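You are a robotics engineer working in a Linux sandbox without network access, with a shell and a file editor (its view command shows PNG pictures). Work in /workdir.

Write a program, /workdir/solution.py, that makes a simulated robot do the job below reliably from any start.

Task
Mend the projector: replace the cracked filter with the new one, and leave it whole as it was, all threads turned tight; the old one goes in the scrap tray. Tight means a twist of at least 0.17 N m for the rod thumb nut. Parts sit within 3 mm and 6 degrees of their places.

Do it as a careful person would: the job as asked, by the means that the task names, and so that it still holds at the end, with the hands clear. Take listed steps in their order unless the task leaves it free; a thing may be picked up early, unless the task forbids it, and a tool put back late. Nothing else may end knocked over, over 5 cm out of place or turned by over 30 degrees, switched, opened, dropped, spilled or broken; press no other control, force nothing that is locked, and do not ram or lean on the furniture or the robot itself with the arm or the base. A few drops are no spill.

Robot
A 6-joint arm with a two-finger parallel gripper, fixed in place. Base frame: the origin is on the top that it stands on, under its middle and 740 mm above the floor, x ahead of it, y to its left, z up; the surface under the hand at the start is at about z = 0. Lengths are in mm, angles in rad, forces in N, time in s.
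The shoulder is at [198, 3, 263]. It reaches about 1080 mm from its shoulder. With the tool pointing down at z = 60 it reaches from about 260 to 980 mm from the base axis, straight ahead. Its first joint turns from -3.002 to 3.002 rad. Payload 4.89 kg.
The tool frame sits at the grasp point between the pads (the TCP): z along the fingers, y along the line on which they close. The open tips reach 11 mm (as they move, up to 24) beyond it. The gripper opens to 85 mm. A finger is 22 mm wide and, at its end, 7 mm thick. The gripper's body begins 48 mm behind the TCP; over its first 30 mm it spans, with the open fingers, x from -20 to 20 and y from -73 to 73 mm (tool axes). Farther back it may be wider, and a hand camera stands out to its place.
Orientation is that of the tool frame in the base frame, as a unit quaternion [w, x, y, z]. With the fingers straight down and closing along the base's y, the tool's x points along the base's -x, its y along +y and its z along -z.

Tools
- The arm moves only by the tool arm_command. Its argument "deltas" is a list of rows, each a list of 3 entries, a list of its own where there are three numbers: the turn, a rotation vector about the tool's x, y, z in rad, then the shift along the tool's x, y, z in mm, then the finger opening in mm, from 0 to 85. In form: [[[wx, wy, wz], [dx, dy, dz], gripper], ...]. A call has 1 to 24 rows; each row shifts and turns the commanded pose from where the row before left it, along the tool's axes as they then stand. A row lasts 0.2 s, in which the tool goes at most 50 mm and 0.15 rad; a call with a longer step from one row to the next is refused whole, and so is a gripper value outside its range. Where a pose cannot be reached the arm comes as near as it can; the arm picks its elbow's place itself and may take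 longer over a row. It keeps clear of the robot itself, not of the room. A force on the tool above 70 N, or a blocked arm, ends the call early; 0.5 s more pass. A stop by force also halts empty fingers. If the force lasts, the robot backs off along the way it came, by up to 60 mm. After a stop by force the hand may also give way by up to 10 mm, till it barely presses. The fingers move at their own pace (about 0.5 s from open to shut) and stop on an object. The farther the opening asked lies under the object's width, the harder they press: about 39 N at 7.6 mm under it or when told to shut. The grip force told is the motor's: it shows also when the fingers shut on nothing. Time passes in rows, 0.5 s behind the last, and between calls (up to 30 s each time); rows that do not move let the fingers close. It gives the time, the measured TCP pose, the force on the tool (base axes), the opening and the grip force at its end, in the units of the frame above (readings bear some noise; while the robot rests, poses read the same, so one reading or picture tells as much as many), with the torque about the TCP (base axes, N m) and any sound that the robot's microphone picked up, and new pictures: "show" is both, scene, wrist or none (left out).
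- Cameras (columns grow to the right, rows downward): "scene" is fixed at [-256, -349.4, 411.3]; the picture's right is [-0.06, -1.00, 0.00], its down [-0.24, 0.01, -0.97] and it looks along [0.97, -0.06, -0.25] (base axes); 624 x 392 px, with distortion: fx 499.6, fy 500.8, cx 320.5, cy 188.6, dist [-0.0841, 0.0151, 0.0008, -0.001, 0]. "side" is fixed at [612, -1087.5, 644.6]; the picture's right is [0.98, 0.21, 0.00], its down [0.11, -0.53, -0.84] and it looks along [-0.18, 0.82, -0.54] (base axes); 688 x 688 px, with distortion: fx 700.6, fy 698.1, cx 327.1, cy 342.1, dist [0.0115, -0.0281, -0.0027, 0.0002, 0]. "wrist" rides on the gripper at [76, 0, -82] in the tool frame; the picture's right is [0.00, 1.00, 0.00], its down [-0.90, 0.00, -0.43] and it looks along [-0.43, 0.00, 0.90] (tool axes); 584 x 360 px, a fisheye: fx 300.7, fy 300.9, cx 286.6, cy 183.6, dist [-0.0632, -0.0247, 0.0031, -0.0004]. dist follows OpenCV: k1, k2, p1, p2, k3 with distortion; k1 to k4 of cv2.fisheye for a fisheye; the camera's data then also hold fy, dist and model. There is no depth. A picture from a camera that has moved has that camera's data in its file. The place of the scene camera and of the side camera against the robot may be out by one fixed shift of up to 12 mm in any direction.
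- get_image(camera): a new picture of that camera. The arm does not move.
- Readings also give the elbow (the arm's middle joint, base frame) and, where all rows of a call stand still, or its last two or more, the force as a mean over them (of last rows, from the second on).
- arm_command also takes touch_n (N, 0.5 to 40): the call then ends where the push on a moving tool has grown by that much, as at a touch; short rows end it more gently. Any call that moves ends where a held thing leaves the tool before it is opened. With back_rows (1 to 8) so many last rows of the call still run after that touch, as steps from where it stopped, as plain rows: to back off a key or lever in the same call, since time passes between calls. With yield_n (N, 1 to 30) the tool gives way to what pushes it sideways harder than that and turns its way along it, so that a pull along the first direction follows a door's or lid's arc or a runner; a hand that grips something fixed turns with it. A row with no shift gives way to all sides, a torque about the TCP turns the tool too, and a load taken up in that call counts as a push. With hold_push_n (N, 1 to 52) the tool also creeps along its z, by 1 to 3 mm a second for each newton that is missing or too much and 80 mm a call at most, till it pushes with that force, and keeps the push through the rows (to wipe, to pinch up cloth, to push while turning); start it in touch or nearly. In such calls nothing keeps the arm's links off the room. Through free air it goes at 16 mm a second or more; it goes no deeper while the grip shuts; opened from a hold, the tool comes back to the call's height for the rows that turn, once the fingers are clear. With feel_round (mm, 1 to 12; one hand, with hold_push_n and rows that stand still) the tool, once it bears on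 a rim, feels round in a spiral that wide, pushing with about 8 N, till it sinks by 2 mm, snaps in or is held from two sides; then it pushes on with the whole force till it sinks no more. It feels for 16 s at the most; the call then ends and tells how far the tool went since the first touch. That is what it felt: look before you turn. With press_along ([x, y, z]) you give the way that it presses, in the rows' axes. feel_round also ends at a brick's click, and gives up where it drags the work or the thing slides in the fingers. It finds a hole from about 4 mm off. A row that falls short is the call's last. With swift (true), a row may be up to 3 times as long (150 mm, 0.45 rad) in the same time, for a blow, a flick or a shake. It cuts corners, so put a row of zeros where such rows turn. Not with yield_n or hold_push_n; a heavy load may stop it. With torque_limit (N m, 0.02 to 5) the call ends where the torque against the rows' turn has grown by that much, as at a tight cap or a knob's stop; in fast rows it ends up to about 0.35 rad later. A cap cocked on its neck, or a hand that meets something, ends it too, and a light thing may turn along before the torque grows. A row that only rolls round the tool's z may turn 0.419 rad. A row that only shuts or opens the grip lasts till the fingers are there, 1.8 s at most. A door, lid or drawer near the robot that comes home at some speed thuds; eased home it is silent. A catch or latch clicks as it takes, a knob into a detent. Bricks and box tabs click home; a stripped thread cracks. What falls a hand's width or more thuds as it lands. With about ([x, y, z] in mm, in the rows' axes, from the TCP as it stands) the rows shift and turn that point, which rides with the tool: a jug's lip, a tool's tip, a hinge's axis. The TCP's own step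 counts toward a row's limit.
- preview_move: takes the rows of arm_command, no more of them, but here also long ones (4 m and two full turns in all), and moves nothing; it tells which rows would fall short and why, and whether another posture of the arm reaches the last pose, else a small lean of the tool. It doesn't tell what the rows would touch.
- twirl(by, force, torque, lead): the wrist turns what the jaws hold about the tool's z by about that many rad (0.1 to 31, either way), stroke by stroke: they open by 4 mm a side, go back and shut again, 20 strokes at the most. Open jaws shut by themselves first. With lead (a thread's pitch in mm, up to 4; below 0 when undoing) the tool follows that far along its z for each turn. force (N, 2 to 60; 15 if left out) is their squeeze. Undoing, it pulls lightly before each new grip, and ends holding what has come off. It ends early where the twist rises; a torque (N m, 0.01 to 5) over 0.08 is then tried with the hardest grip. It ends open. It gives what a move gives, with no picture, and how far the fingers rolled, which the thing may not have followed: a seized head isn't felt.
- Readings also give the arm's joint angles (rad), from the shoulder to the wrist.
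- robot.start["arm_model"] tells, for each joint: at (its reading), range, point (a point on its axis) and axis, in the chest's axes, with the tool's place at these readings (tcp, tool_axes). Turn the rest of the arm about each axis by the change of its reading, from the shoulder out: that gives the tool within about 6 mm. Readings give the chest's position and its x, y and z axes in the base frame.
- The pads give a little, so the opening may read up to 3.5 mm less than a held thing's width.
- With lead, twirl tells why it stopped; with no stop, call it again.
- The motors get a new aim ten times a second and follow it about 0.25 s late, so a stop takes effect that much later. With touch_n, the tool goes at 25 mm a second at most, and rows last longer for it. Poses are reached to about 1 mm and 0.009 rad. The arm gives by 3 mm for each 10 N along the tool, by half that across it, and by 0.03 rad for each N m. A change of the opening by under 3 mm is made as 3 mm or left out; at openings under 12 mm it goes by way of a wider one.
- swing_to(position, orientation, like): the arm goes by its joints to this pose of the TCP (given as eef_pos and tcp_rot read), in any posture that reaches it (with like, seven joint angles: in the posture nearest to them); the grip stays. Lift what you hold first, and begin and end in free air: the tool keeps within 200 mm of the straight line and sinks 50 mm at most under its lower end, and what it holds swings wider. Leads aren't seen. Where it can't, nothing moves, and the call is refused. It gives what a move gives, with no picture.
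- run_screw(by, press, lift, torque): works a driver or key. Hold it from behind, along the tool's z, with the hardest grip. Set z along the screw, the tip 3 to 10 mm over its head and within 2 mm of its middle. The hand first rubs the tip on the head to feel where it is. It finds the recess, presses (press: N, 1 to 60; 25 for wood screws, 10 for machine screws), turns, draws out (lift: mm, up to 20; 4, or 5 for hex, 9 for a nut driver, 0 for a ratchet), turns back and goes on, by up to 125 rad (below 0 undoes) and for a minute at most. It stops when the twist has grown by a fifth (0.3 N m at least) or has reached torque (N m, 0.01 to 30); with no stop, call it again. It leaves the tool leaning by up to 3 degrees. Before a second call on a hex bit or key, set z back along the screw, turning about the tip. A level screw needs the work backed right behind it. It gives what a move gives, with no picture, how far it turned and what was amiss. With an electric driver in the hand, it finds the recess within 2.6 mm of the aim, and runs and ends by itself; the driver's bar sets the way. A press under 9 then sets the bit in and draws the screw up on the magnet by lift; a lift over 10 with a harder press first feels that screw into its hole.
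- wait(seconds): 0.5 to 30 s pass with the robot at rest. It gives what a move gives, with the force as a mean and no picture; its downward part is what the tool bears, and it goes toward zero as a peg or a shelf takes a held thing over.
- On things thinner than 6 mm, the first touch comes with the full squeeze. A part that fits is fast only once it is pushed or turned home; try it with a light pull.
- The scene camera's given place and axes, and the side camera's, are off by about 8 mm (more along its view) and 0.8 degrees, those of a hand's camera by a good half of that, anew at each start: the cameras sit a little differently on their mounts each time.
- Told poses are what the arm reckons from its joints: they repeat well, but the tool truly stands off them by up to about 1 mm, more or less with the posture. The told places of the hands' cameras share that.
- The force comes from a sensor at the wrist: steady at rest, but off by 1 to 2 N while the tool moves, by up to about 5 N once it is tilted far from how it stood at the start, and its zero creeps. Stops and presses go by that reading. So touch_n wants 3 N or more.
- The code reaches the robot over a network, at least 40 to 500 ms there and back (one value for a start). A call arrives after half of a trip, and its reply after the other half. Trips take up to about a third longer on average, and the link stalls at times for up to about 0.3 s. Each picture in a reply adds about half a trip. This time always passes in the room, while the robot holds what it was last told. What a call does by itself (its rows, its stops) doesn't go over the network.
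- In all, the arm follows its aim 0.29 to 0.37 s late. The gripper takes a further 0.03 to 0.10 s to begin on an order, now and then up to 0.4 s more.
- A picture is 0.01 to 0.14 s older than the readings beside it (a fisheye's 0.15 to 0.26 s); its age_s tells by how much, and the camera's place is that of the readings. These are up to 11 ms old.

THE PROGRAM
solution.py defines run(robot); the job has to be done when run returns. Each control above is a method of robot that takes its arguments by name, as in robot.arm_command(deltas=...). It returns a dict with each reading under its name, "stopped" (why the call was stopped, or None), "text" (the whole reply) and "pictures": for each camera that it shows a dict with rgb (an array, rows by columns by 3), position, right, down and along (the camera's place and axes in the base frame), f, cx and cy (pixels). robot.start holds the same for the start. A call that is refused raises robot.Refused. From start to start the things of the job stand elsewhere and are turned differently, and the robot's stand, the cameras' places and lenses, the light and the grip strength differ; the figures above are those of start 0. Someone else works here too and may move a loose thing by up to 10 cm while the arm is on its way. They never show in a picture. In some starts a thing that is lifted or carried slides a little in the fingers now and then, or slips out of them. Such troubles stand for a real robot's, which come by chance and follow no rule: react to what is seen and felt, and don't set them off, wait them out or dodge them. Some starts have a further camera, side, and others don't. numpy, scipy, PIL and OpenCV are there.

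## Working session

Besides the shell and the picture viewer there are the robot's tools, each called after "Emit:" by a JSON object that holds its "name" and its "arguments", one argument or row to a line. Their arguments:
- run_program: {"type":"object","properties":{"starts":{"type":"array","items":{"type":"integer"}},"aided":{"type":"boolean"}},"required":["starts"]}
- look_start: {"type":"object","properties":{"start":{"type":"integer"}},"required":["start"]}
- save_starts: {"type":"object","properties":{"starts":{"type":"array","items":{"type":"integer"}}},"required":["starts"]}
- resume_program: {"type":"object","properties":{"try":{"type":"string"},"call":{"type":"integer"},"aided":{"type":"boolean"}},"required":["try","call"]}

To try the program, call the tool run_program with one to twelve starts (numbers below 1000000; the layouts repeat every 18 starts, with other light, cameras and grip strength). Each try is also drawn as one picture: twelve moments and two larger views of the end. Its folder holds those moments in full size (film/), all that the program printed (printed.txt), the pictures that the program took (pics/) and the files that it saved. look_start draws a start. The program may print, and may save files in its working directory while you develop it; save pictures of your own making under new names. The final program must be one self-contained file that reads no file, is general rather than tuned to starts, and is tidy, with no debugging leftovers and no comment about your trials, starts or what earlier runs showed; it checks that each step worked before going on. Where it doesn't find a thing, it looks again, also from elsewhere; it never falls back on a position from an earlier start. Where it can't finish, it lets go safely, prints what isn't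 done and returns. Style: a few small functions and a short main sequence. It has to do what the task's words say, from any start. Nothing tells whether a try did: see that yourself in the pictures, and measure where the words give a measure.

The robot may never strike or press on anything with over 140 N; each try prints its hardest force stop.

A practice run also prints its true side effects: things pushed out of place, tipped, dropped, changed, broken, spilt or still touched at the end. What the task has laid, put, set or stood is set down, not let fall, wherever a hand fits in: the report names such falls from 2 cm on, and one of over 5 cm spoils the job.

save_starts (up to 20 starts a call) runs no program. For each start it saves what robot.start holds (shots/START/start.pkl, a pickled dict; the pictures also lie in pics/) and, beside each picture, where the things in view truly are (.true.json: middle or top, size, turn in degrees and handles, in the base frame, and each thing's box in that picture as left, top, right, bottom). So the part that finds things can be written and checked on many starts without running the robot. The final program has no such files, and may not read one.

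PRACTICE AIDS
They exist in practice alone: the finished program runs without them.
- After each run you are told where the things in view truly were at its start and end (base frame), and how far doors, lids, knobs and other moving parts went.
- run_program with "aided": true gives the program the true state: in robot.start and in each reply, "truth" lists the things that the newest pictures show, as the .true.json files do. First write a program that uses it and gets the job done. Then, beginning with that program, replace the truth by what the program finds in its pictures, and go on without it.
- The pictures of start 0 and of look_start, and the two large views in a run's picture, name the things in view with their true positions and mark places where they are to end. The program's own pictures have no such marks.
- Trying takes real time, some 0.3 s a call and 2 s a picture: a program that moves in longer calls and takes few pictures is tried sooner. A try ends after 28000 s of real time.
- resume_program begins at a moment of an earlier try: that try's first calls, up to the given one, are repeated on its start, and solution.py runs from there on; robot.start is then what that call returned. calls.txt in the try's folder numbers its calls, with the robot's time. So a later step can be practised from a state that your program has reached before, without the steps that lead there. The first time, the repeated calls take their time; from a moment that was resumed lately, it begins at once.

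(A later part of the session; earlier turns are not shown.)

View /workdir/dev/o.png

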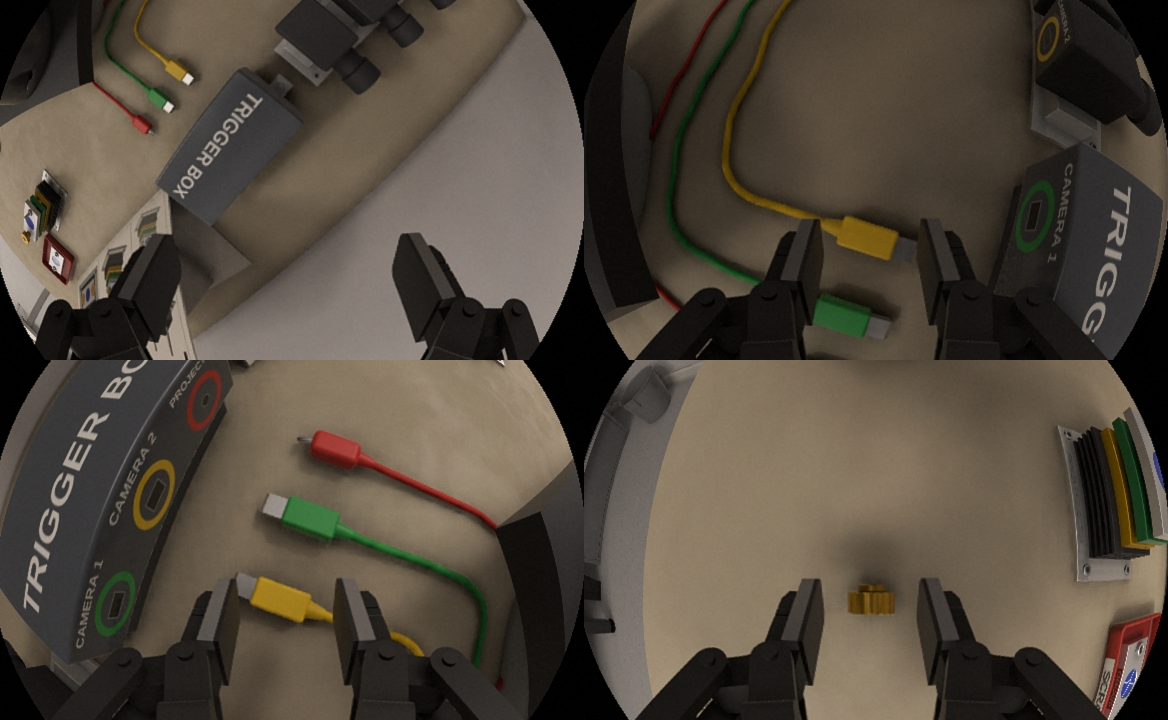

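```bash
cd /workdir; ls; ls dev runs; wc -l dev/p*.py; cat dev/p1_vision.py
```

```text
__pycache__
dev
pics
runs
shots
solution.py
start0
tools_layout.py
dev:
base.py
build.sh
e1.py
e2.py
e3.py
e4.py
e5.py
e6.py
e7.py
e8.py
e9.py
lay.py
lib.py
mont.py
o.png
old_p1.py
old_p2.py
old_p3.py
p1_vision.py
p2_hand.py
p3_job.py
p4_dev.py
resume.sh
sol_005.py
t1.py
t10.py
t11.py
t12.py
t13.py
t14.py
t15.py
t16.py
t17.py
t18.py
t19.py
t2.py
t3.py
t4.py
t5.py
t6.py
t7.py
t8.py
t9.py
v2_p1.py
v2_p2.py
v2_p3.py
v3_p1.py
v3_p2.py
v3_p3.py
vis0.py

runs:
002_start0
003_start0
004_start0
004_start1
004_start10
004_start11
004_start12
004_start15
004_start17
004_start2
004_start3
004_start5
004_start6
004_start7
005_start0
005_start1
005_start10
005_start11
005_start17
005_start5
006_start10
007_start10
008_start5
009_start5
010_start5
011_start10
011_start12
011_start17
011_start5
011_start6
011_start9
012_start10
012_start12
012_start17
012_start5
012_start6
012_start9
013_start17
013_start9
014_start22
014_start23
014_start24
014_start26
014_start28
014_start30
014_start31
014_start32
015_start32
016_start24
016_start28
016_start29
016_start32
017_start28
018_start28
019_start28
020_start22
020_start31
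021_start22
021_start31
022_start22
022_start23
022_start24
022_start26
022_start30
022_start32
023_start100
023_start101
023_start102
023_start103
023_start104
023_start105
023_start106
023_start107
023_start108
023_start109
023_start110
023_start111
  367 dev/p1_vision.py
  225 dev/p2_hand.py
  385 dev/p3_job.py
   58 dev/p4_dev.py
 1035 total
"""Mend the projector: undo its two thumb nuts, swap the cracked filter for the new one, tighten the nuts."""
from collections import deque, namedtuple
from itertools import chain, combinations, product

import cv2
import numpy as np
from scipy import ndimage
from scipy.optimize import least_squares
from scipy.spatial.transform import Rotation

# Sizes of the parts (mm); heights are those of undersides, above the bench.
ROD_X, ROD_TOP, THREAD_START = 34.0, 112.0, 100.0
FILTER_SEAT, FILTER_TOP, NUT_SEAT, TRAY_FLOOR = 76.0, 88.0, 94.0, 4.0
PITCH = 1.0
TIGHT = 0.30  # N m; the task asks for 0.17 at least

# Heights of the tool point for passing over the projector, and over everything on the bench.
NEAR, HIGH = 150.0, 340.0
ROUNDS = 24  # attempts at one step


class Setback(Exception):
    """Something went wrong, and the step is to be tried again."""


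# ---------------------------------------------------------------- poses (4 x 4 matrices)

def frame(position=(0, 0, 0), turn=(0, 0, 0)):
    pose = np.eye(4)
    pose[:3, :3], pose[:3, 3] = Rotation.from_rotvec(turn).as_matrix(), position
    return pose


def upright(xy, z, heading=0.0):
    return frame((xy[0], xy[1], z), (0, 0, heading))


def downward(xy, z, heading):
    """The tool pointing down, with its camera side toward the heading."""
    return upright(xy, z, heading) @ frame(turn=(np.pi, 0, 0))


def place(pose, points):
    return np.asarray(points, float) @ pose[:3, :3].T + pose[:3, 3]


def xy_of(pose):
    return pose[:2, 3]


def heading_of(pose):
    return np.arctan2(pose[1, 0], pose[0, 0])


def tilt_of(pose):
    return np.arccos(np.clip(pose[2, 2], -1, 1))


def turn_of(pose):
    return Rotation.from_matrix(pose[:3, :3]).as_rotvec()


def at_height(pose, z):
    return frame((0, 0, z - pose[2, 3])) @ pose


def raised(pose, rise):
    return frame((0, 0, rise)) @ pose


def apart(a, b):
    return np.linalg.norm(xy_of(a) - xy_of(b))


def along(angle):
    return np.stack([np.cos(angle), np.sin(angle)], -1)


def wrap(angle):
    return (angle + np.pi) % (2 * np.pi) - np.pi


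def grid(centre, half, cell, z):
    steps = np.arange(-half, half + cell, cell)
    x, y = np.meshgrid(centre[0] + steps, centre[1] + steps)
    return np.stack([x, y, np.full_like(x, z)], -1)


# ---------------------------------------------------------------- what the parts look like

# An outline has a row for each edge point: its place, its outward normal, the normal of the face that it
# bounds, the colour that is stronger inside and, for a rim that shows only against the background, the slants
# of view from which it does so, with its face turned toward the camera and away from it.
BRASS, BLUE, RED, DARK = (.5, .5, -1), (-.5, -.5, 1), (1, -.5, -.5), (-.2, -.2, -.2)


def circle(radius, z, colour, face=1, rim=(0, 0), count=48):
    normals = along(np.arange(count) * 2 * np.pi / count)
    return np.array([[radius * u, radius * v, z, u, v, 0, 0, 0, face, *colour, *rim] for u, v in normals])


def rectangle(half_x, half_y, z, colour, face=1, rim=(0, 0)):
    rows = [[s * half_x, t * half_y, z, s, 0] for s in (-1, 1) for t in np.linspace(-.8, .8, 9)]
    rows += [[t * half_x, s * half_y, z, 0, s] for s in (-1, 1) for t in np.linspace(-.85, .85, 15)]
    return np.array([[*row, 0, 0, 0, face, *colour, *rim] for row in rows])


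def moved(outline, pose):
    normals = outline[:, 3:9].reshape(-1, 3) @ pose[:3, :3].T
    return np.c_[place(pose, outline[:, :3]), normals.reshape(-1, 6), outline[:, 9:]]


def at_rods(outline, z=0.0):
    return np.vstack([moved(outline, frame((x, 0, z))) for x in (-ROD_X, ROD_X)])


KNURL = np.vstack([circle(12, 15, BRASS, 1, (.02, .25)), circle(12, 4.2, BRASS, -1, (.02, .25)),
                   circle(6.6, 0, BRASS, -1, (-.8, .8), 72),
                   circle(3.6, 14.8, BLUE, 1, count=24), circle(3.6, .3, BLUE, -1, count=24)])
GLASS = circle(13.6, 11, BLUE)
PLATE = np.vstack([GLASS, rectangle(42, 22, 11.5, BLUE), at_rods(circle(3.6, 18, DARK, count=24)),
                   circle(13.6, 0, DARK, -1), rectangle(42, 22, 0, BLUE, -1), at_rods(circle(3.6, 0, DARK, -1, count=24))])
RIMS = np.vstack([rectangle(62.5, 47.5, 22, RED, 1, (.02, .02)), rectangle(62.5, 47.5, 0, RED, -1, (.02, .02))])

# How far a pose may be off a guess, along and about its own axes.
FLAT = (10, 10, 0, 0, 0, .2)           # a thing that stands at a known height
RAISED = (10, 10, 10, 0, 0, .2)        # an upright thing whose height is in doubt
LOOSE = (10, 10, 10, .3, .3, .2)       # a thing that may have fallen
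THREADED = (.5, .5, 5, 0, 0, 0)        # a thing somewhere along the rods
PINCHED = (4, 1, 4, 0, 0, .02)         # a thing that can slide between the pads

# A kind of thing: its outline; the colour, height and diameter of the patch that it is noticed by; the turn after
# which it looks the same again; how it may lie; its width; and the share of its outline that pictures have to show.
Kind = namedtuple("Kind", "outline colour height diameter period spread width least")
NUT = Kind(KNURL, BRASS, 9, 25, 0, LOOSE, 24.5, .6)
FILTER = Kind(PLATE, BLUE, 11, 27, np.pi, LOOSE, 44, .6)
FILTER_FACE_DOWN = FILTER._replace(colour=DARK, height=0)
FITTED_FILTER = FILTER._replace(outline=GLASS, least=.7)
TRAY = Kind(RIMS, RED, 12, 128, np.pi, FLAT, 95, .45)
PROJECTOR = Kind(np.vstack([moved(GLASS, frame((0, 0, FILTER_SEAT))), at_rods(KNURL, NUT_SEAT)]),
                 BLUE, FILTER_SEAT + 11, 27, np.pi, RAISED, 44, .75)

Thing = namedtuple("Thing", "share kind pose")


def strength(rgb, bench, colour):
    """How strongly each pixel has the colour, whatever the light; DARK stands for a dark spot on a pale plate."""
    if colour == DARK:
        return 3 * ndimage.black_tophat(ndimage.gaussian_filter(np.maximum(rgb / bench @ BLUE, 0), 1), 27)
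    r, g, b = np.moveaxis(np.log(rgb + 8), -1, 0)
    if colour == BRASS:
        return g - b - np.log(bench[1] / bench[2]) - np.maximum(r - g - .4, 0) - np.maximum(g - r, 0)
    return r - g - abs(g - b) / 2 if colour == RED else 1.5 * (b - np.maximum(r, g))


# ---------------------------------------------------------------- pictures

class View:
    """One picture; mount is the camera's shift and turn from its told place."""

    def __init__(self, picture, mount=np.zeros(6)):
        self.lens, self.mount = picture, mount
        self.rgb = cv2.GaussianBlur(picture["rgb"].astype(np.float32), (0, 0), .6)
        self.origin = np.array(picture["position"], float)
        self.axes = np.array([picture["right"], picture["down"], picture["along"]], float)
        self.bench = self.bench_colour()
        self.floor = self.floor_heights()

    def project(self, points, mount=None):
        mount, lens = self.mount if mount is None else mount, self.lens
        seen = ((points - self.origin) @ self.axes.T - mount[:3]) @ Rotation.from_rotvec(mount[3:]).as_matrix()
        off = np.hypot(seen[..., 0], seen[..., 1]) + 1e-9
        angle = np.arctan2(off, seen[..., 2])
        fisheye = lens.get("model") == "fisheye"
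        radius = angle if fisheye else np.tan(angle)
        radius = radius * (1 + sum(k * radius ** (2 * i + 2)
                                   for i, k in enumerate(lens.get("dist", [])[:4 if fisheye else 2])))
        pixels = seen[..., :2] * (radius / off)[..., None] * [lens["f"], lens.get("fy", lens["f"])]
        return np.where((angle < (1.1 if fisheye else .8))[..., None], pixels + [lens["cx"], lens["cy"]], -99)

    def sightline(self, point, heights):
        """Where the ray that shows this point passes these heights."""
        ray = point - self.origin - self.mount[:3] @ self.axes
        return point + np.outer(heights - point[2], ray / ray[2])

    def colours(self, pixels):
        return cv2.remap(self.rgb, pixels.astype(np.float32), None, cv2.INTER_LINEAR)

    def bench_colour(self):
        """The commonest beige of the picture."""
        rgb = cv2.blur(self.rgb, (9, 9))[::4, ::4].reshape(-1, 3) + 1
        warmth = np.log(rgb[:, :2].mean(1) / rgb[:, 2])
        beige = (warmth > .03) & (warmth < .5) & (abs(np.log(rgb[:, 0] / rgb[:, 1])) < .3) & (rgb.sum(1) > 120)
        if beige.sum() < 50:
            return np.median(rgb, 0)
        return np.median(rgb[beige & (warmth >= np.percentile(warmth[beige], 60))], 0)

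    def floor_heights(self):
        """For each pixel, the height down to which its ray is known to be free: to bare bench, or to the tray."""
        smooth = cv2.GaussianBlur(self.rgb, (0, 0), 1.4)
        r, g, b = np.moveaxis(np.log((smooth + 8) / (self.bench + 8)), -1, 0)
        light, warmth = (r + g + b) / 3, (r + g) / 2 - b
        plain = cv2.morphologyEx(light, cv2.MORPH_GRADIENT, np.ones((3, 3), np.uint8)) < .06
        bare = plain & (abs(warmth) < .075) & (abs(r - g) < .07) & (light > -.8)
        floor = np.full(bare.shape, np.inf, np.float32)
        for mask, height, least in ((strength(smooth, self.bench, RED) > .35, 24, 900), (bare, 0, 6000)):
            labels, _ = ndimage.label(ndimage.binary_opening(mask, np.ones((5, 5))))
            sizes = np.bincount(labels.ravel())
            papery = np.bincount(labels.ravel(), warmth.ravel()) < -.04 * sizes
            floor[(labels > 0) & ((sizes > least) & ~papery)[labels]] = height
        return floor

    def floor_behind(self, points):
        pixels = np.moveaxis(self.project(points)[..., ::-1], -1, 0)
        return ndimage.map_coordinates(self.floor, pixels, order=0, cval=np.inf)


def patches(view, kind, centre, half):
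    """Middles of the patches with the kind's colour and about its size, were it standing on the bench."""
    cell = kind.diameter / 20
    points = grid(centre, half, cell, kind.height)
    level, found = strength(view.colours(view.project(points)), view.bench, kind.colour), []
    for threshold in (.6, .35, .2):
        mask = ndimage.binary_fill_holes(ndimage.binary_closing(level > threshold, iterations=2))
        labels, _ = ndimage.label(ndimage.binary_opening(mask, iterations=2))
        sizes = 2 * cell * np.sqrt(np.bincount(labels.ravel()) / np.pi) / kind.diameter
        least, most = (.55, 1.9) if kind.spread is LOOSE else (.7, 1.3)
        found += [points[labels == label].mean(0) for label in np.flatnonzero((least < sizes) & (sizes < most))]
    return distinct(found, kind.diameter / 3)


def distinct(points, gap):
    kept = []
    for point in points:
        if all(np.linalg.norm(point - other) > gap for other in kept):
            kept.append(point)
    return kept


def crossings(views, kind, centre, half):
    """The points where the rays to a patch of the kind meet from two views, the closest meetings first."""
    heights = np.arange(ROD_TOP + 25)
    rays = [[view.sightline(point, heights) for point in patches(view, kind, centre, half)] for view in views]
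    meetings = []
    for first, second in chain.from_iterable(product(*pair) for pair in combinations(rays, 2)):
        gaps = np.linalg.norm(first - second, axis=1)
        meetings += [(gaps.min(), *(first + second)[gaps.argmin()] / 2)] * int(gaps.min() < 4)
    return distinct((np.array(point) for _, *point in sorted(meetings)), 5)


def edge_profiles(view, outline, pose, reach):
    """For each edge point that shows: its row, pixel and normal, and the fall of its colour across the edge."""
    points, normals, faces, colours, rims = np.split(moved(outline, pose), [3, 6, 9, 12], axis=1)
    pixels, sight = view.project(points), view.origin - points
    distance = np.linalg.norm(sight, axis=1)
    tangent = view.project(points + .1 * np.cross(faces, normals)) - pixels
    across = tangent[:, ::-1] * [1, -1] / (np.linalg.norm(tangent, axis=1, keepdims=True) + 1e-9)
    outward = view.project(points + .1 * (normals + np.sign(rims[:, 1:]) * faces)) - pixels
    across *= np.sign((outward * across).sum(1, keepdims=True))
    side, face = ((vectors * sight).sum(1) / distance for vectors in (normals, faces))
    shows = np.where(rims[:, 1], np.where(face > 0, side < rims[:, 0], side > rims[:, 1]), face > .25)
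    shows &= ((pixels > 4) & (pixels < np.array(view.rgb.shape[1::-1]) - 5)).all(1)
    span = np.ceil(max(3, reach * view.lens["f"] / distance.mean()))
    steps = np.arange(-span, span + .1, .5)
    levels = (view.colours(pixels[:, None] + steps[:, None] * across[:, None]) / view.bench * colours[:, None]).sum(2)
    fall = -2 * ndimage.gaussian_filter1d(levels, 1.6, 1, 1, mode="nearest")
    return outline[shows], pixels[shows], across[shows], steps, fall[shows]


def find_edges(view, outline, pose, reach):
    """The edges found within reach (mm) of the outline, and the share of it that lies on an edge."""
    outline, pixels, across, steps, fall = edge_profiles(view, outline, pose, reach)
    peak = np.clip(fall.argmax(1), 1, len(steps) - 2)
    before, top, after = (fall[np.arange(len(peak)), peak + i] for i in (-1, 0, 1))
    shift = steps[peak] + .25 * (before - after) / np.minimum(before - 2 * top + after, -1e-9)
    good = (top >= np.maximum(before, after)) & (top > .018)
    share = (good & (abs(shift) < 1)).sum() / max(len(good), 30)
    return (outline[good, :3], (pixels + shift[:, None] * across)[good], across[good]), share


def misfit(view, edges, pose, mount=None):
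    points, pixels, across = edges
    return ((view.project(place(pose, points), mount) - pixels) * across).sum(1)


def solve(errors, spread, start=None):
    """Robust least squares, for values that are expected within their spread of zero."""
    spread = np.array(spread, float)
    start = np.zeros(len(spread)) if start is None else start / np.maximum(spread, 1e-9)
    return spread * least_squares(lambda v: np.append(errors(v * spread), .5 * v), start, loss="soft_l1",
                                  f_scale=.4, max_nfev=15, diff_step=None, ftol=1e-4).x


def fit(views, kind, guess, spread, reach=5.0):
    """The thing within reach (mm) of the guess whose outline lies best on the edges in these views."""
    change, pose, spread = np.zeros(6), guess, np.multiply(spread, [1, 1, 1, 1, 1, kind.period > 0])
    for part in (1, .7, .45, .25, .15):
        edges = [find_edges(view, kind.outline, pose, reach * part)[0] for view in views]
        if sum(len(found[0]) for found in edges) < 12:
            return Thing(0.0, kind, guess)
        change = solve(lambda v: np.concatenate([misfit(view, found, guess @ frame(v[:3], v[3:]))
                                                 for view, found in zip(views, edges)]), spread, change)
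        pose = guess @ frame(change[:3], change[3:])
    return Thing(np.mean(sorted(find_edges(view, kind.outline, pose, 0)[1] for view in views)[-2:]), kind, pose)


def best(things):
    """The best match among them; None if none is good enough."""
    return max((thing for thing in things if thing.share > thing.kind.least),
               key=lambda thing: thing.share, default=None)


def match(views, kind, middle):
    """The thing of this kind that has its patch here, however it is turned; None if there is none."""
    def likeliest(poses, outline, count):
        def contrast(pose):
            falls = (edge_profiles(view, outline, pose, kind.diameter / 12)[-1] for view in views)
            return sum(np.sqrt(np.maximum(fall.max(1), 0)).sum() / max(len(fall), 30) for fall in falls)
        return sorted(poses, key=contrast)[-count:]

    def spins(pose):
        return [pose @ frame(turn=(0, 0, angle)) for angle in np.arange(0, kind.period + .01, .1)]

    guesses = [frame(middle, (*tilt * along(2.4 * i), 0)) @ frame((0, 0, -kind.height))
               for i, tilt in enumerate(np.arccos(np.linspace(1, -1, 150)))]
    if kind.spread is LOOSE:
        round_part = kind.outline[np.hypot(*kind.outline[:, :2].T) < 14]
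        guesses = likeliest(guesses, round_part, 6) + guesses[:1]
        guesses = [likeliest(spins(pose), kind.outline, 1)[0] for pose in guesses]
        guesses += [pose @ frame((0, 0, 2 * kind.height), (np.pi, 0, 0)) for pose in guesses if kind is NUT]
    else:
        guesses = likeliest(spins(guesses[0]), kind.outline, 4)
    return best(fit(views, kind, guess, kind.spread, max(5, kind.diameter / 10)) for guess in guesses)


def spot(views, kind, centre, half):
    """The things of this kind that these views show within half of the centre, the best matches first."""
    if kind.spread is LOOSE:
        middles = crossings(views, kind, centre, half)
    else:
        middles = distinct(chain.from_iterable(patches(view, kind, centre, half) for view in views), 5)
    return sorted(filter(None, (match(views, kind, middle) for middle in middles)), key=lambda thing: -thing.share)


def is_cracked(views, pose):
    """Whether pale lines run across the blue glass of the filter at this pose."""
    view = max(views, key=lambda view: find_edges(view, GLASS, pose, 0)[1])
    points = grid((0, 0), 11.5, .5, 11)
    red, _, blue = np.moveaxis(view.colours(view.project(place(pose, points))), -1, 0)
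    lines = ndimage.white_tophat(ndimage.gaussian_filter(red, 1.5), 11) / blue.mean()
    return np.percentile(lines[np.hypot(points[..., 0], points[..., 1]) < 10], 90) > .06


def calibrate(sightings):
    """The wrist camera's mount error and the projector's pose, from views of it as (view, rough pose)."""
    guess = upright(np.mean([xy_of(pose) for _, pose in sightings], 0), 0, heading_of(sightings[0][1]))
    poses = [pose @ frame(turn=(0, 0, np.pi * (pose[:2, 0] @ guess[:2, 0] < 0))) for _, pose in sightings]
    values = np.zeros(12)
    for _ in range(3):
        edges = [(view, find_edges(view, PROJECTOR.outline, pose, 1)[0]) for (view, _), pose in zip(sightings, poses)]
        values = solve(lambda v: np.concatenate([misfit(view, found, guess @ frame(v[6:9], v[9:]), v[:6])
                                                 for view, found in edges]), (5, 5, 10, .01, .01, .01) + FLAT, values)
        poses = [guess @ frame(values[6:9], values[9:])] * len(poses)
        for view, _ in sightings:
            view.mount = values[:6]
    share = np.mean([find_edges(view, PROJECTOR.outline, poses[0], 0)[1] for view, _ in sightings])
    return values[:6], poses[0], share
```

```bash
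cd /workdir; cat dev/p2_hand.py
```

```text
# ---------------------------------------------------------------- the arm

ARM_AXIS, ARM_OFFSET = np.array([60.0, 0.0]), 133.0


def polar(xy):
    x, y = np.moveaxis(xy - ARM_AXIS, -1, 0)
    return np.hypot(x, y), np.arctan2(y, x)


def rest_heading(xy):
    """The tool's heading at this place with the last joint in the middle of its range."""
    radius, bearing = polar(xy)
    return bearing - np.arcsin(ARM_OFFSET / np.maximum(radius, ARM_OFFSET)) + np.pi


def roll_of(pose):
    return wrap(heading_of(pose) - rest_heading(xy_of(pose)))


def path(start, goals, step):
    """Tool poses from start by way of the goals, round the arm's axis and within the last joint's range."""
    poses = []
    for pair in zip([start, *goals], goals):
        first, last = (np.r_[polar(xy_of(p)), p[2, 3], rest_heading(xy_of(p)) + roll_of(p),
                             turn_of(np.linalg.inv(downward((0, 0), 0, heading_of(p))) @ p)] for p in pair)
        change = last - first
        length = np.linalg.norm(change[:3] * [1, max(first[0], last[0]), 1])
        count = int(max(length / step, (abs(change[3]) + np.linalg.norm(change[4:])) / .14)) + 1
        for radius, bearing, z, heading, *lean in np.linspace(first, last, count + 1)[1:]:
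            poses.append(downward(ARM_AXIS + radius * along(bearing), z, heading) @ frame(turn=lean))
    return poses


def tip_depth(opening):
    return np.interp(opening, [24, 44, 60, 85], [24.4, 22.3, 19.3, 11.4])


def hand_points(opening):
    """Points on the outside of the fingers, knuckles, palm, wrist and camera, in the tool's frame."""
    half, tip = opening / 2, tip_depth(opening)
    corners = [(11, half + 8, tip), (11, half + 14, tip - 20), (14, half + 20, tip - 36), (14, half + 32, tip - 46),
               (14, (half + 101) / 2, tip / 2 - 60), (14, 69, -75), (38, 25, -62), (40, 30, -150), (55, 45, -240)]
    points = [(a * x, b * y, z) for x, y, z in corners for a in (-1, 0, 1) for b in (-1, 1)]
    return np.array(points + [(x, y, z) for x, z in ((60, -85), (85, -75), (108, -90)) for y in (-20, 0, 20)])


class Room:
    """A map of the heights down to which the room has been seen to be free."""
    CELL, LEVELS, TALLEST = 5.0, (1, 8, 16, 25, 35, 45, 55, 65, ROD_TOP + 3, 135, 160, 190, 220), 285

    def __init__(self, views=()):
        self.cells, self.views = grid((400, 0), 1000, self.CELL, 0)[..., :2], deque(maxlen=30)
        self.heights = np.full(self.cells.shape[:2], np.inf)
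        for view in views:
            self.add(view)

    def add(self, view):
        self.views.append(view)
        near = np.linalg.norm(self.cells - view.origin[:2], axis=-1) < 500
        for z in self.LEVELS:
            doubt = near & (self.heights > z)
            free = view.floor_behind(np.c_[self.cells[doubt], np.full(doubt.sum(), z)]) < z
            self.heights[doubt] = np.where(free, z, self.heights[doubt])
        # No wall can stand between the arm and the places where the bench has been seen.
        seen = (self.heights < 5) | (polar(self.cells)[0] < 100)
        hull = cv2.fillConvexPoly(np.zeros(seen.shape, np.uint8), cv2.convexHull(np.argwhere(seen)[:, ::-1].copy()), 1)
        self.heights[(hull > 0) & (self.heights > self.TALLEST)] = self.TALLEST

    def add_projector(self, pose):
        """Mark its rods, and take the room over it as free, in a funnel."""
        x, y = np.moveaxis((self.cells - xy_of(pose)) @ pose[:2, :2], -1, 0)
        self.heights = np.minimum(self.heights, np.interp(np.hypot(x, y), [100, 190], [FILTER_TOP, 210], right=np.inf))
        self.heights[np.hypot(abs(x) - ROD_X, y) < 14] = ROD_TOP + 3

    def index(self, points):
        return np.moveaxis((points[..., 1::-1] - self.cells[0, 0, ::-1]) / self.CELL, -1, 0)

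    def depths(self, points, margin):
        """How far each point lies under the highest thing that may stand within the margin (mm) of it."""
        heights = ndimage.maximum_filter(self.heights, int(2 * margin / self.CELL) + 1)
        return ndimage.map_coordinates(heights, self.index(points), order=0, cval=np.inf) - points[..., 2]

    def free_spots(self, start, taken):
        """Some places in easy reach, with bare bench round them and on the way there from start; the best first."""
        room = np.min([ndimage.distance_transform_edt(self.heights < 5) * self.CELL]
                      + [np.linalg.norm(self.cells - xy, axis=-1) for xy in taken], 0)
        way = self.index(start + np.multiply.outer(np.linspace(0, 1, 16), self.cells - start))
        cramped = np.maximum(1 - ndimage.map_coordinates(room, way, order=0) / 45, 0).mean(0)
        radius = polar(self.cells)[0]
        score = (np.minimum(room, 90) - (.15 + .5 * cramped) * np.linalg.norm(self.cells - start, axis=-1)
                 - .5 * np.maximum(abs(radius - 550) - 190, 0))
        usable = (room > 25) & (radius > 325) & (abs(rest_heading(self.cells) - np.pi) < 1.75)
        order = np.argsort(np.where(usable, -score, np.inf).ravel())[:min(1500, usable.sum())]
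        return distinct(self.cells.reshape(-1, 2)[order], 60)[:6]


class Hand:
    """The robot's hand and its camera, with what they have seen and done so far."""

    def __init__(self, robot):
        self.robot, self.state, self.opening, self.load = robot, robot.start, 85.0, None
        self.aim, self.mount, self.room = self.pose(), np.zeros(6), Room()
        self.tried, self.placed = [], []

    def pose(self):
        w, x, y, z = self.state["tcp_rot"]
        return frame(self.state["eef_pos"], Rotation.from_quat([x, y, z, w]).as_rotvec())

    def holds(self):
        return self.state["grip_width"] > self.opening + 4 and self.state["finger_force"] > 8

    def points(self):
        """Points on the hand and its load, in the tool's frame."""
        if not self.load:
            return hand_points(self.opening)
        return np.vstack([hand_points(self.state["grip_width"]), place(self.load.pose, self.load.kind.outline[::3, :3])])

    def rows(self, poses):
        steps = [np.linalg.inv(a) @ b for a, b in zip([self.aim] + poses, poses)]
        return [[turn_of(step).tolist(), step[:3, 3].tolist(), self.opening] for step in steps]

    def command(self, rows, **options):
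        self.state = self.robot.arm_command(deltas=rows, **options)
        if self.load and not self.holds():
            self.load, self.aim = None, self.pose()
            raise Setback("the part slipped out of the fingers")

    def stay(self, **options):
        self.command(self.rows([self.aim]), **options)

    def grip(self, opening):
        self.opening, self.load = float(opening), None
        self.stay()

    def look(self):
        self.stay(show="wrist")
        self.room.add(View(self.state["pictures"]["wrist"], self.mount))
        return self.room.views[-1]

    def advance(self, goals, step, **guard):
        """Go toward these poses in turn; tells whether it got to the last without a stop."""
        rows = self.rows(path(self.aim, goals, step))
        for first in range(0, len(rows), 24):
            self.command(rows[first:first + 24], **guard)
            if self.state["stopped"]:
                break
        error = np.linalg.inv(goals[-1]) @ self.pose()
        arrived = not self.state["stopped"] and np.linalg.norm(error[:3, 3]) < 6
        # Half of a small error is friction, the other half is taken as drift of the commanded pose.
        self.aim = goals[-1] @ frame(error[:3, 3] / 2, turn_of(error) / 2) if arrived else self.pose()
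        return arrived

    def move(self, *goals):
        """Go by way of these poses; high up, where only walls stand, it goes slowly and stops at a touch."""
        if not self.advance(goals, 35.0, **({"touch_n": 15} if goals[-1][2, 3] > HIGH + 20 else {})):
            raise Setback("the arm was stopped on its way")

    def settle(self, goal):
        """Go to the pose as exactly as the arm's friction lets it."""
        for _ in range(4):
            self.move(goal)
            if apart(self.pose(), goal) < .35:
                break

    def feel(self, goal, force=6.0):
        """Go slowly up or down to the pose, but stop at a touch that comes again; tells how much was left."""
        left = np.inf
        for _ in range(4):
            arrived = self.advance([goal], 4.0, touch_n=force)
            before, left = left, abs(self.pose()[2, 3] - goal[2, 3])
            if arrived or left > before - 1:
                break
        return left

    def feel_round(self, radius):
        self.stay(hold_push_n=10, feel_round=radius)
        self.aim = self.pose()

    def twirl(self, by, torque):
        """Turn a nut in, or out (by < 0), following its thread; tells why the robot stopped early, if it did."""
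        self.state = self.robot.twirl(by=by, lead=PITCH if by > 0 else -PITCH, force=30, torque=torque)
        self.aim = self.pose()
        log("twirl", self.state["stopped"], self.state["fingers rolled"], self.state["eef_pos"])
        return self.state["stopped"] or ""

    def lowest(self, poses):
        """For each pose, the least height at which the hand and its load are seen to have room; HIGH at most."""
        depths = self.room.depths(np.array([place(at_height(pose, 0), self.points()) for pose in poses]), 15)
        return np.minimum(depths.max(1) + 10, HIGH)

    def crowding(self, poses):
        """For each pose, how much of the room close round the hand is not seen to be free."""
        points = np.array([place(pose, self.points()) for pose in poses])
        return sum((self.room.depths(points, margin) > 2).sum(1) for margin in (0, 5, 10, 20)) / 60

    def reaches(self, *goals):
        poses = path(self.aim, goals, 35.0)
        poses = poses[::-(len(poses) // 24 + 1)][::-1]
        return "every row is in reach" in self.robot.preview_move(deltas=self.rows(poses))["text"]

    def route(self, goal, *beyond):
        """A way to above the goal that keeps low where there is room; None if no such way is in reach."""
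        track = [at_height(self.aim, 0)] + path(at_height(self.aim, 0), [at_height(goal, 0)], 25.0)
        least = min(self.aim[2, 3], goal[2, 3])
        needed = ndimage.maximum_filter1d(self.lowest(track), 3) if len(track) > 2 else np.zeros(2)
        for low, high in ((0, HIGH), (0, 280), (0, 230), (0, NEAR), (NEAR, HIGH), (230, HIGH)):
            heights = np.clip(needed, max(low, least), max(high, least))
            way = [at_height(pose, z) for pose, z in zip(track, heights)]
            way.append(at_height(goal, max(goal[2, 3], min(heights[-1], NEAR))))
            if self.reaches(*way, goal, *beyond):
                return way
        return None

    def travel(self, goal, *beyond):
        """Go to the pose, if it and those beyond it are in reach; tells whether they are."""
        way = self.route(goal, *beyond)
        if way:
            log("travel", [round(p[2, 3]) for p in way], goal[:3, 3])
            self.move(*way)
            if way[-1][2, 3] > goal[2, 3] + 1 and self.feel(goal, 7.0) > 3:
                raise Setback("something is in the way")
        return way is not None
```

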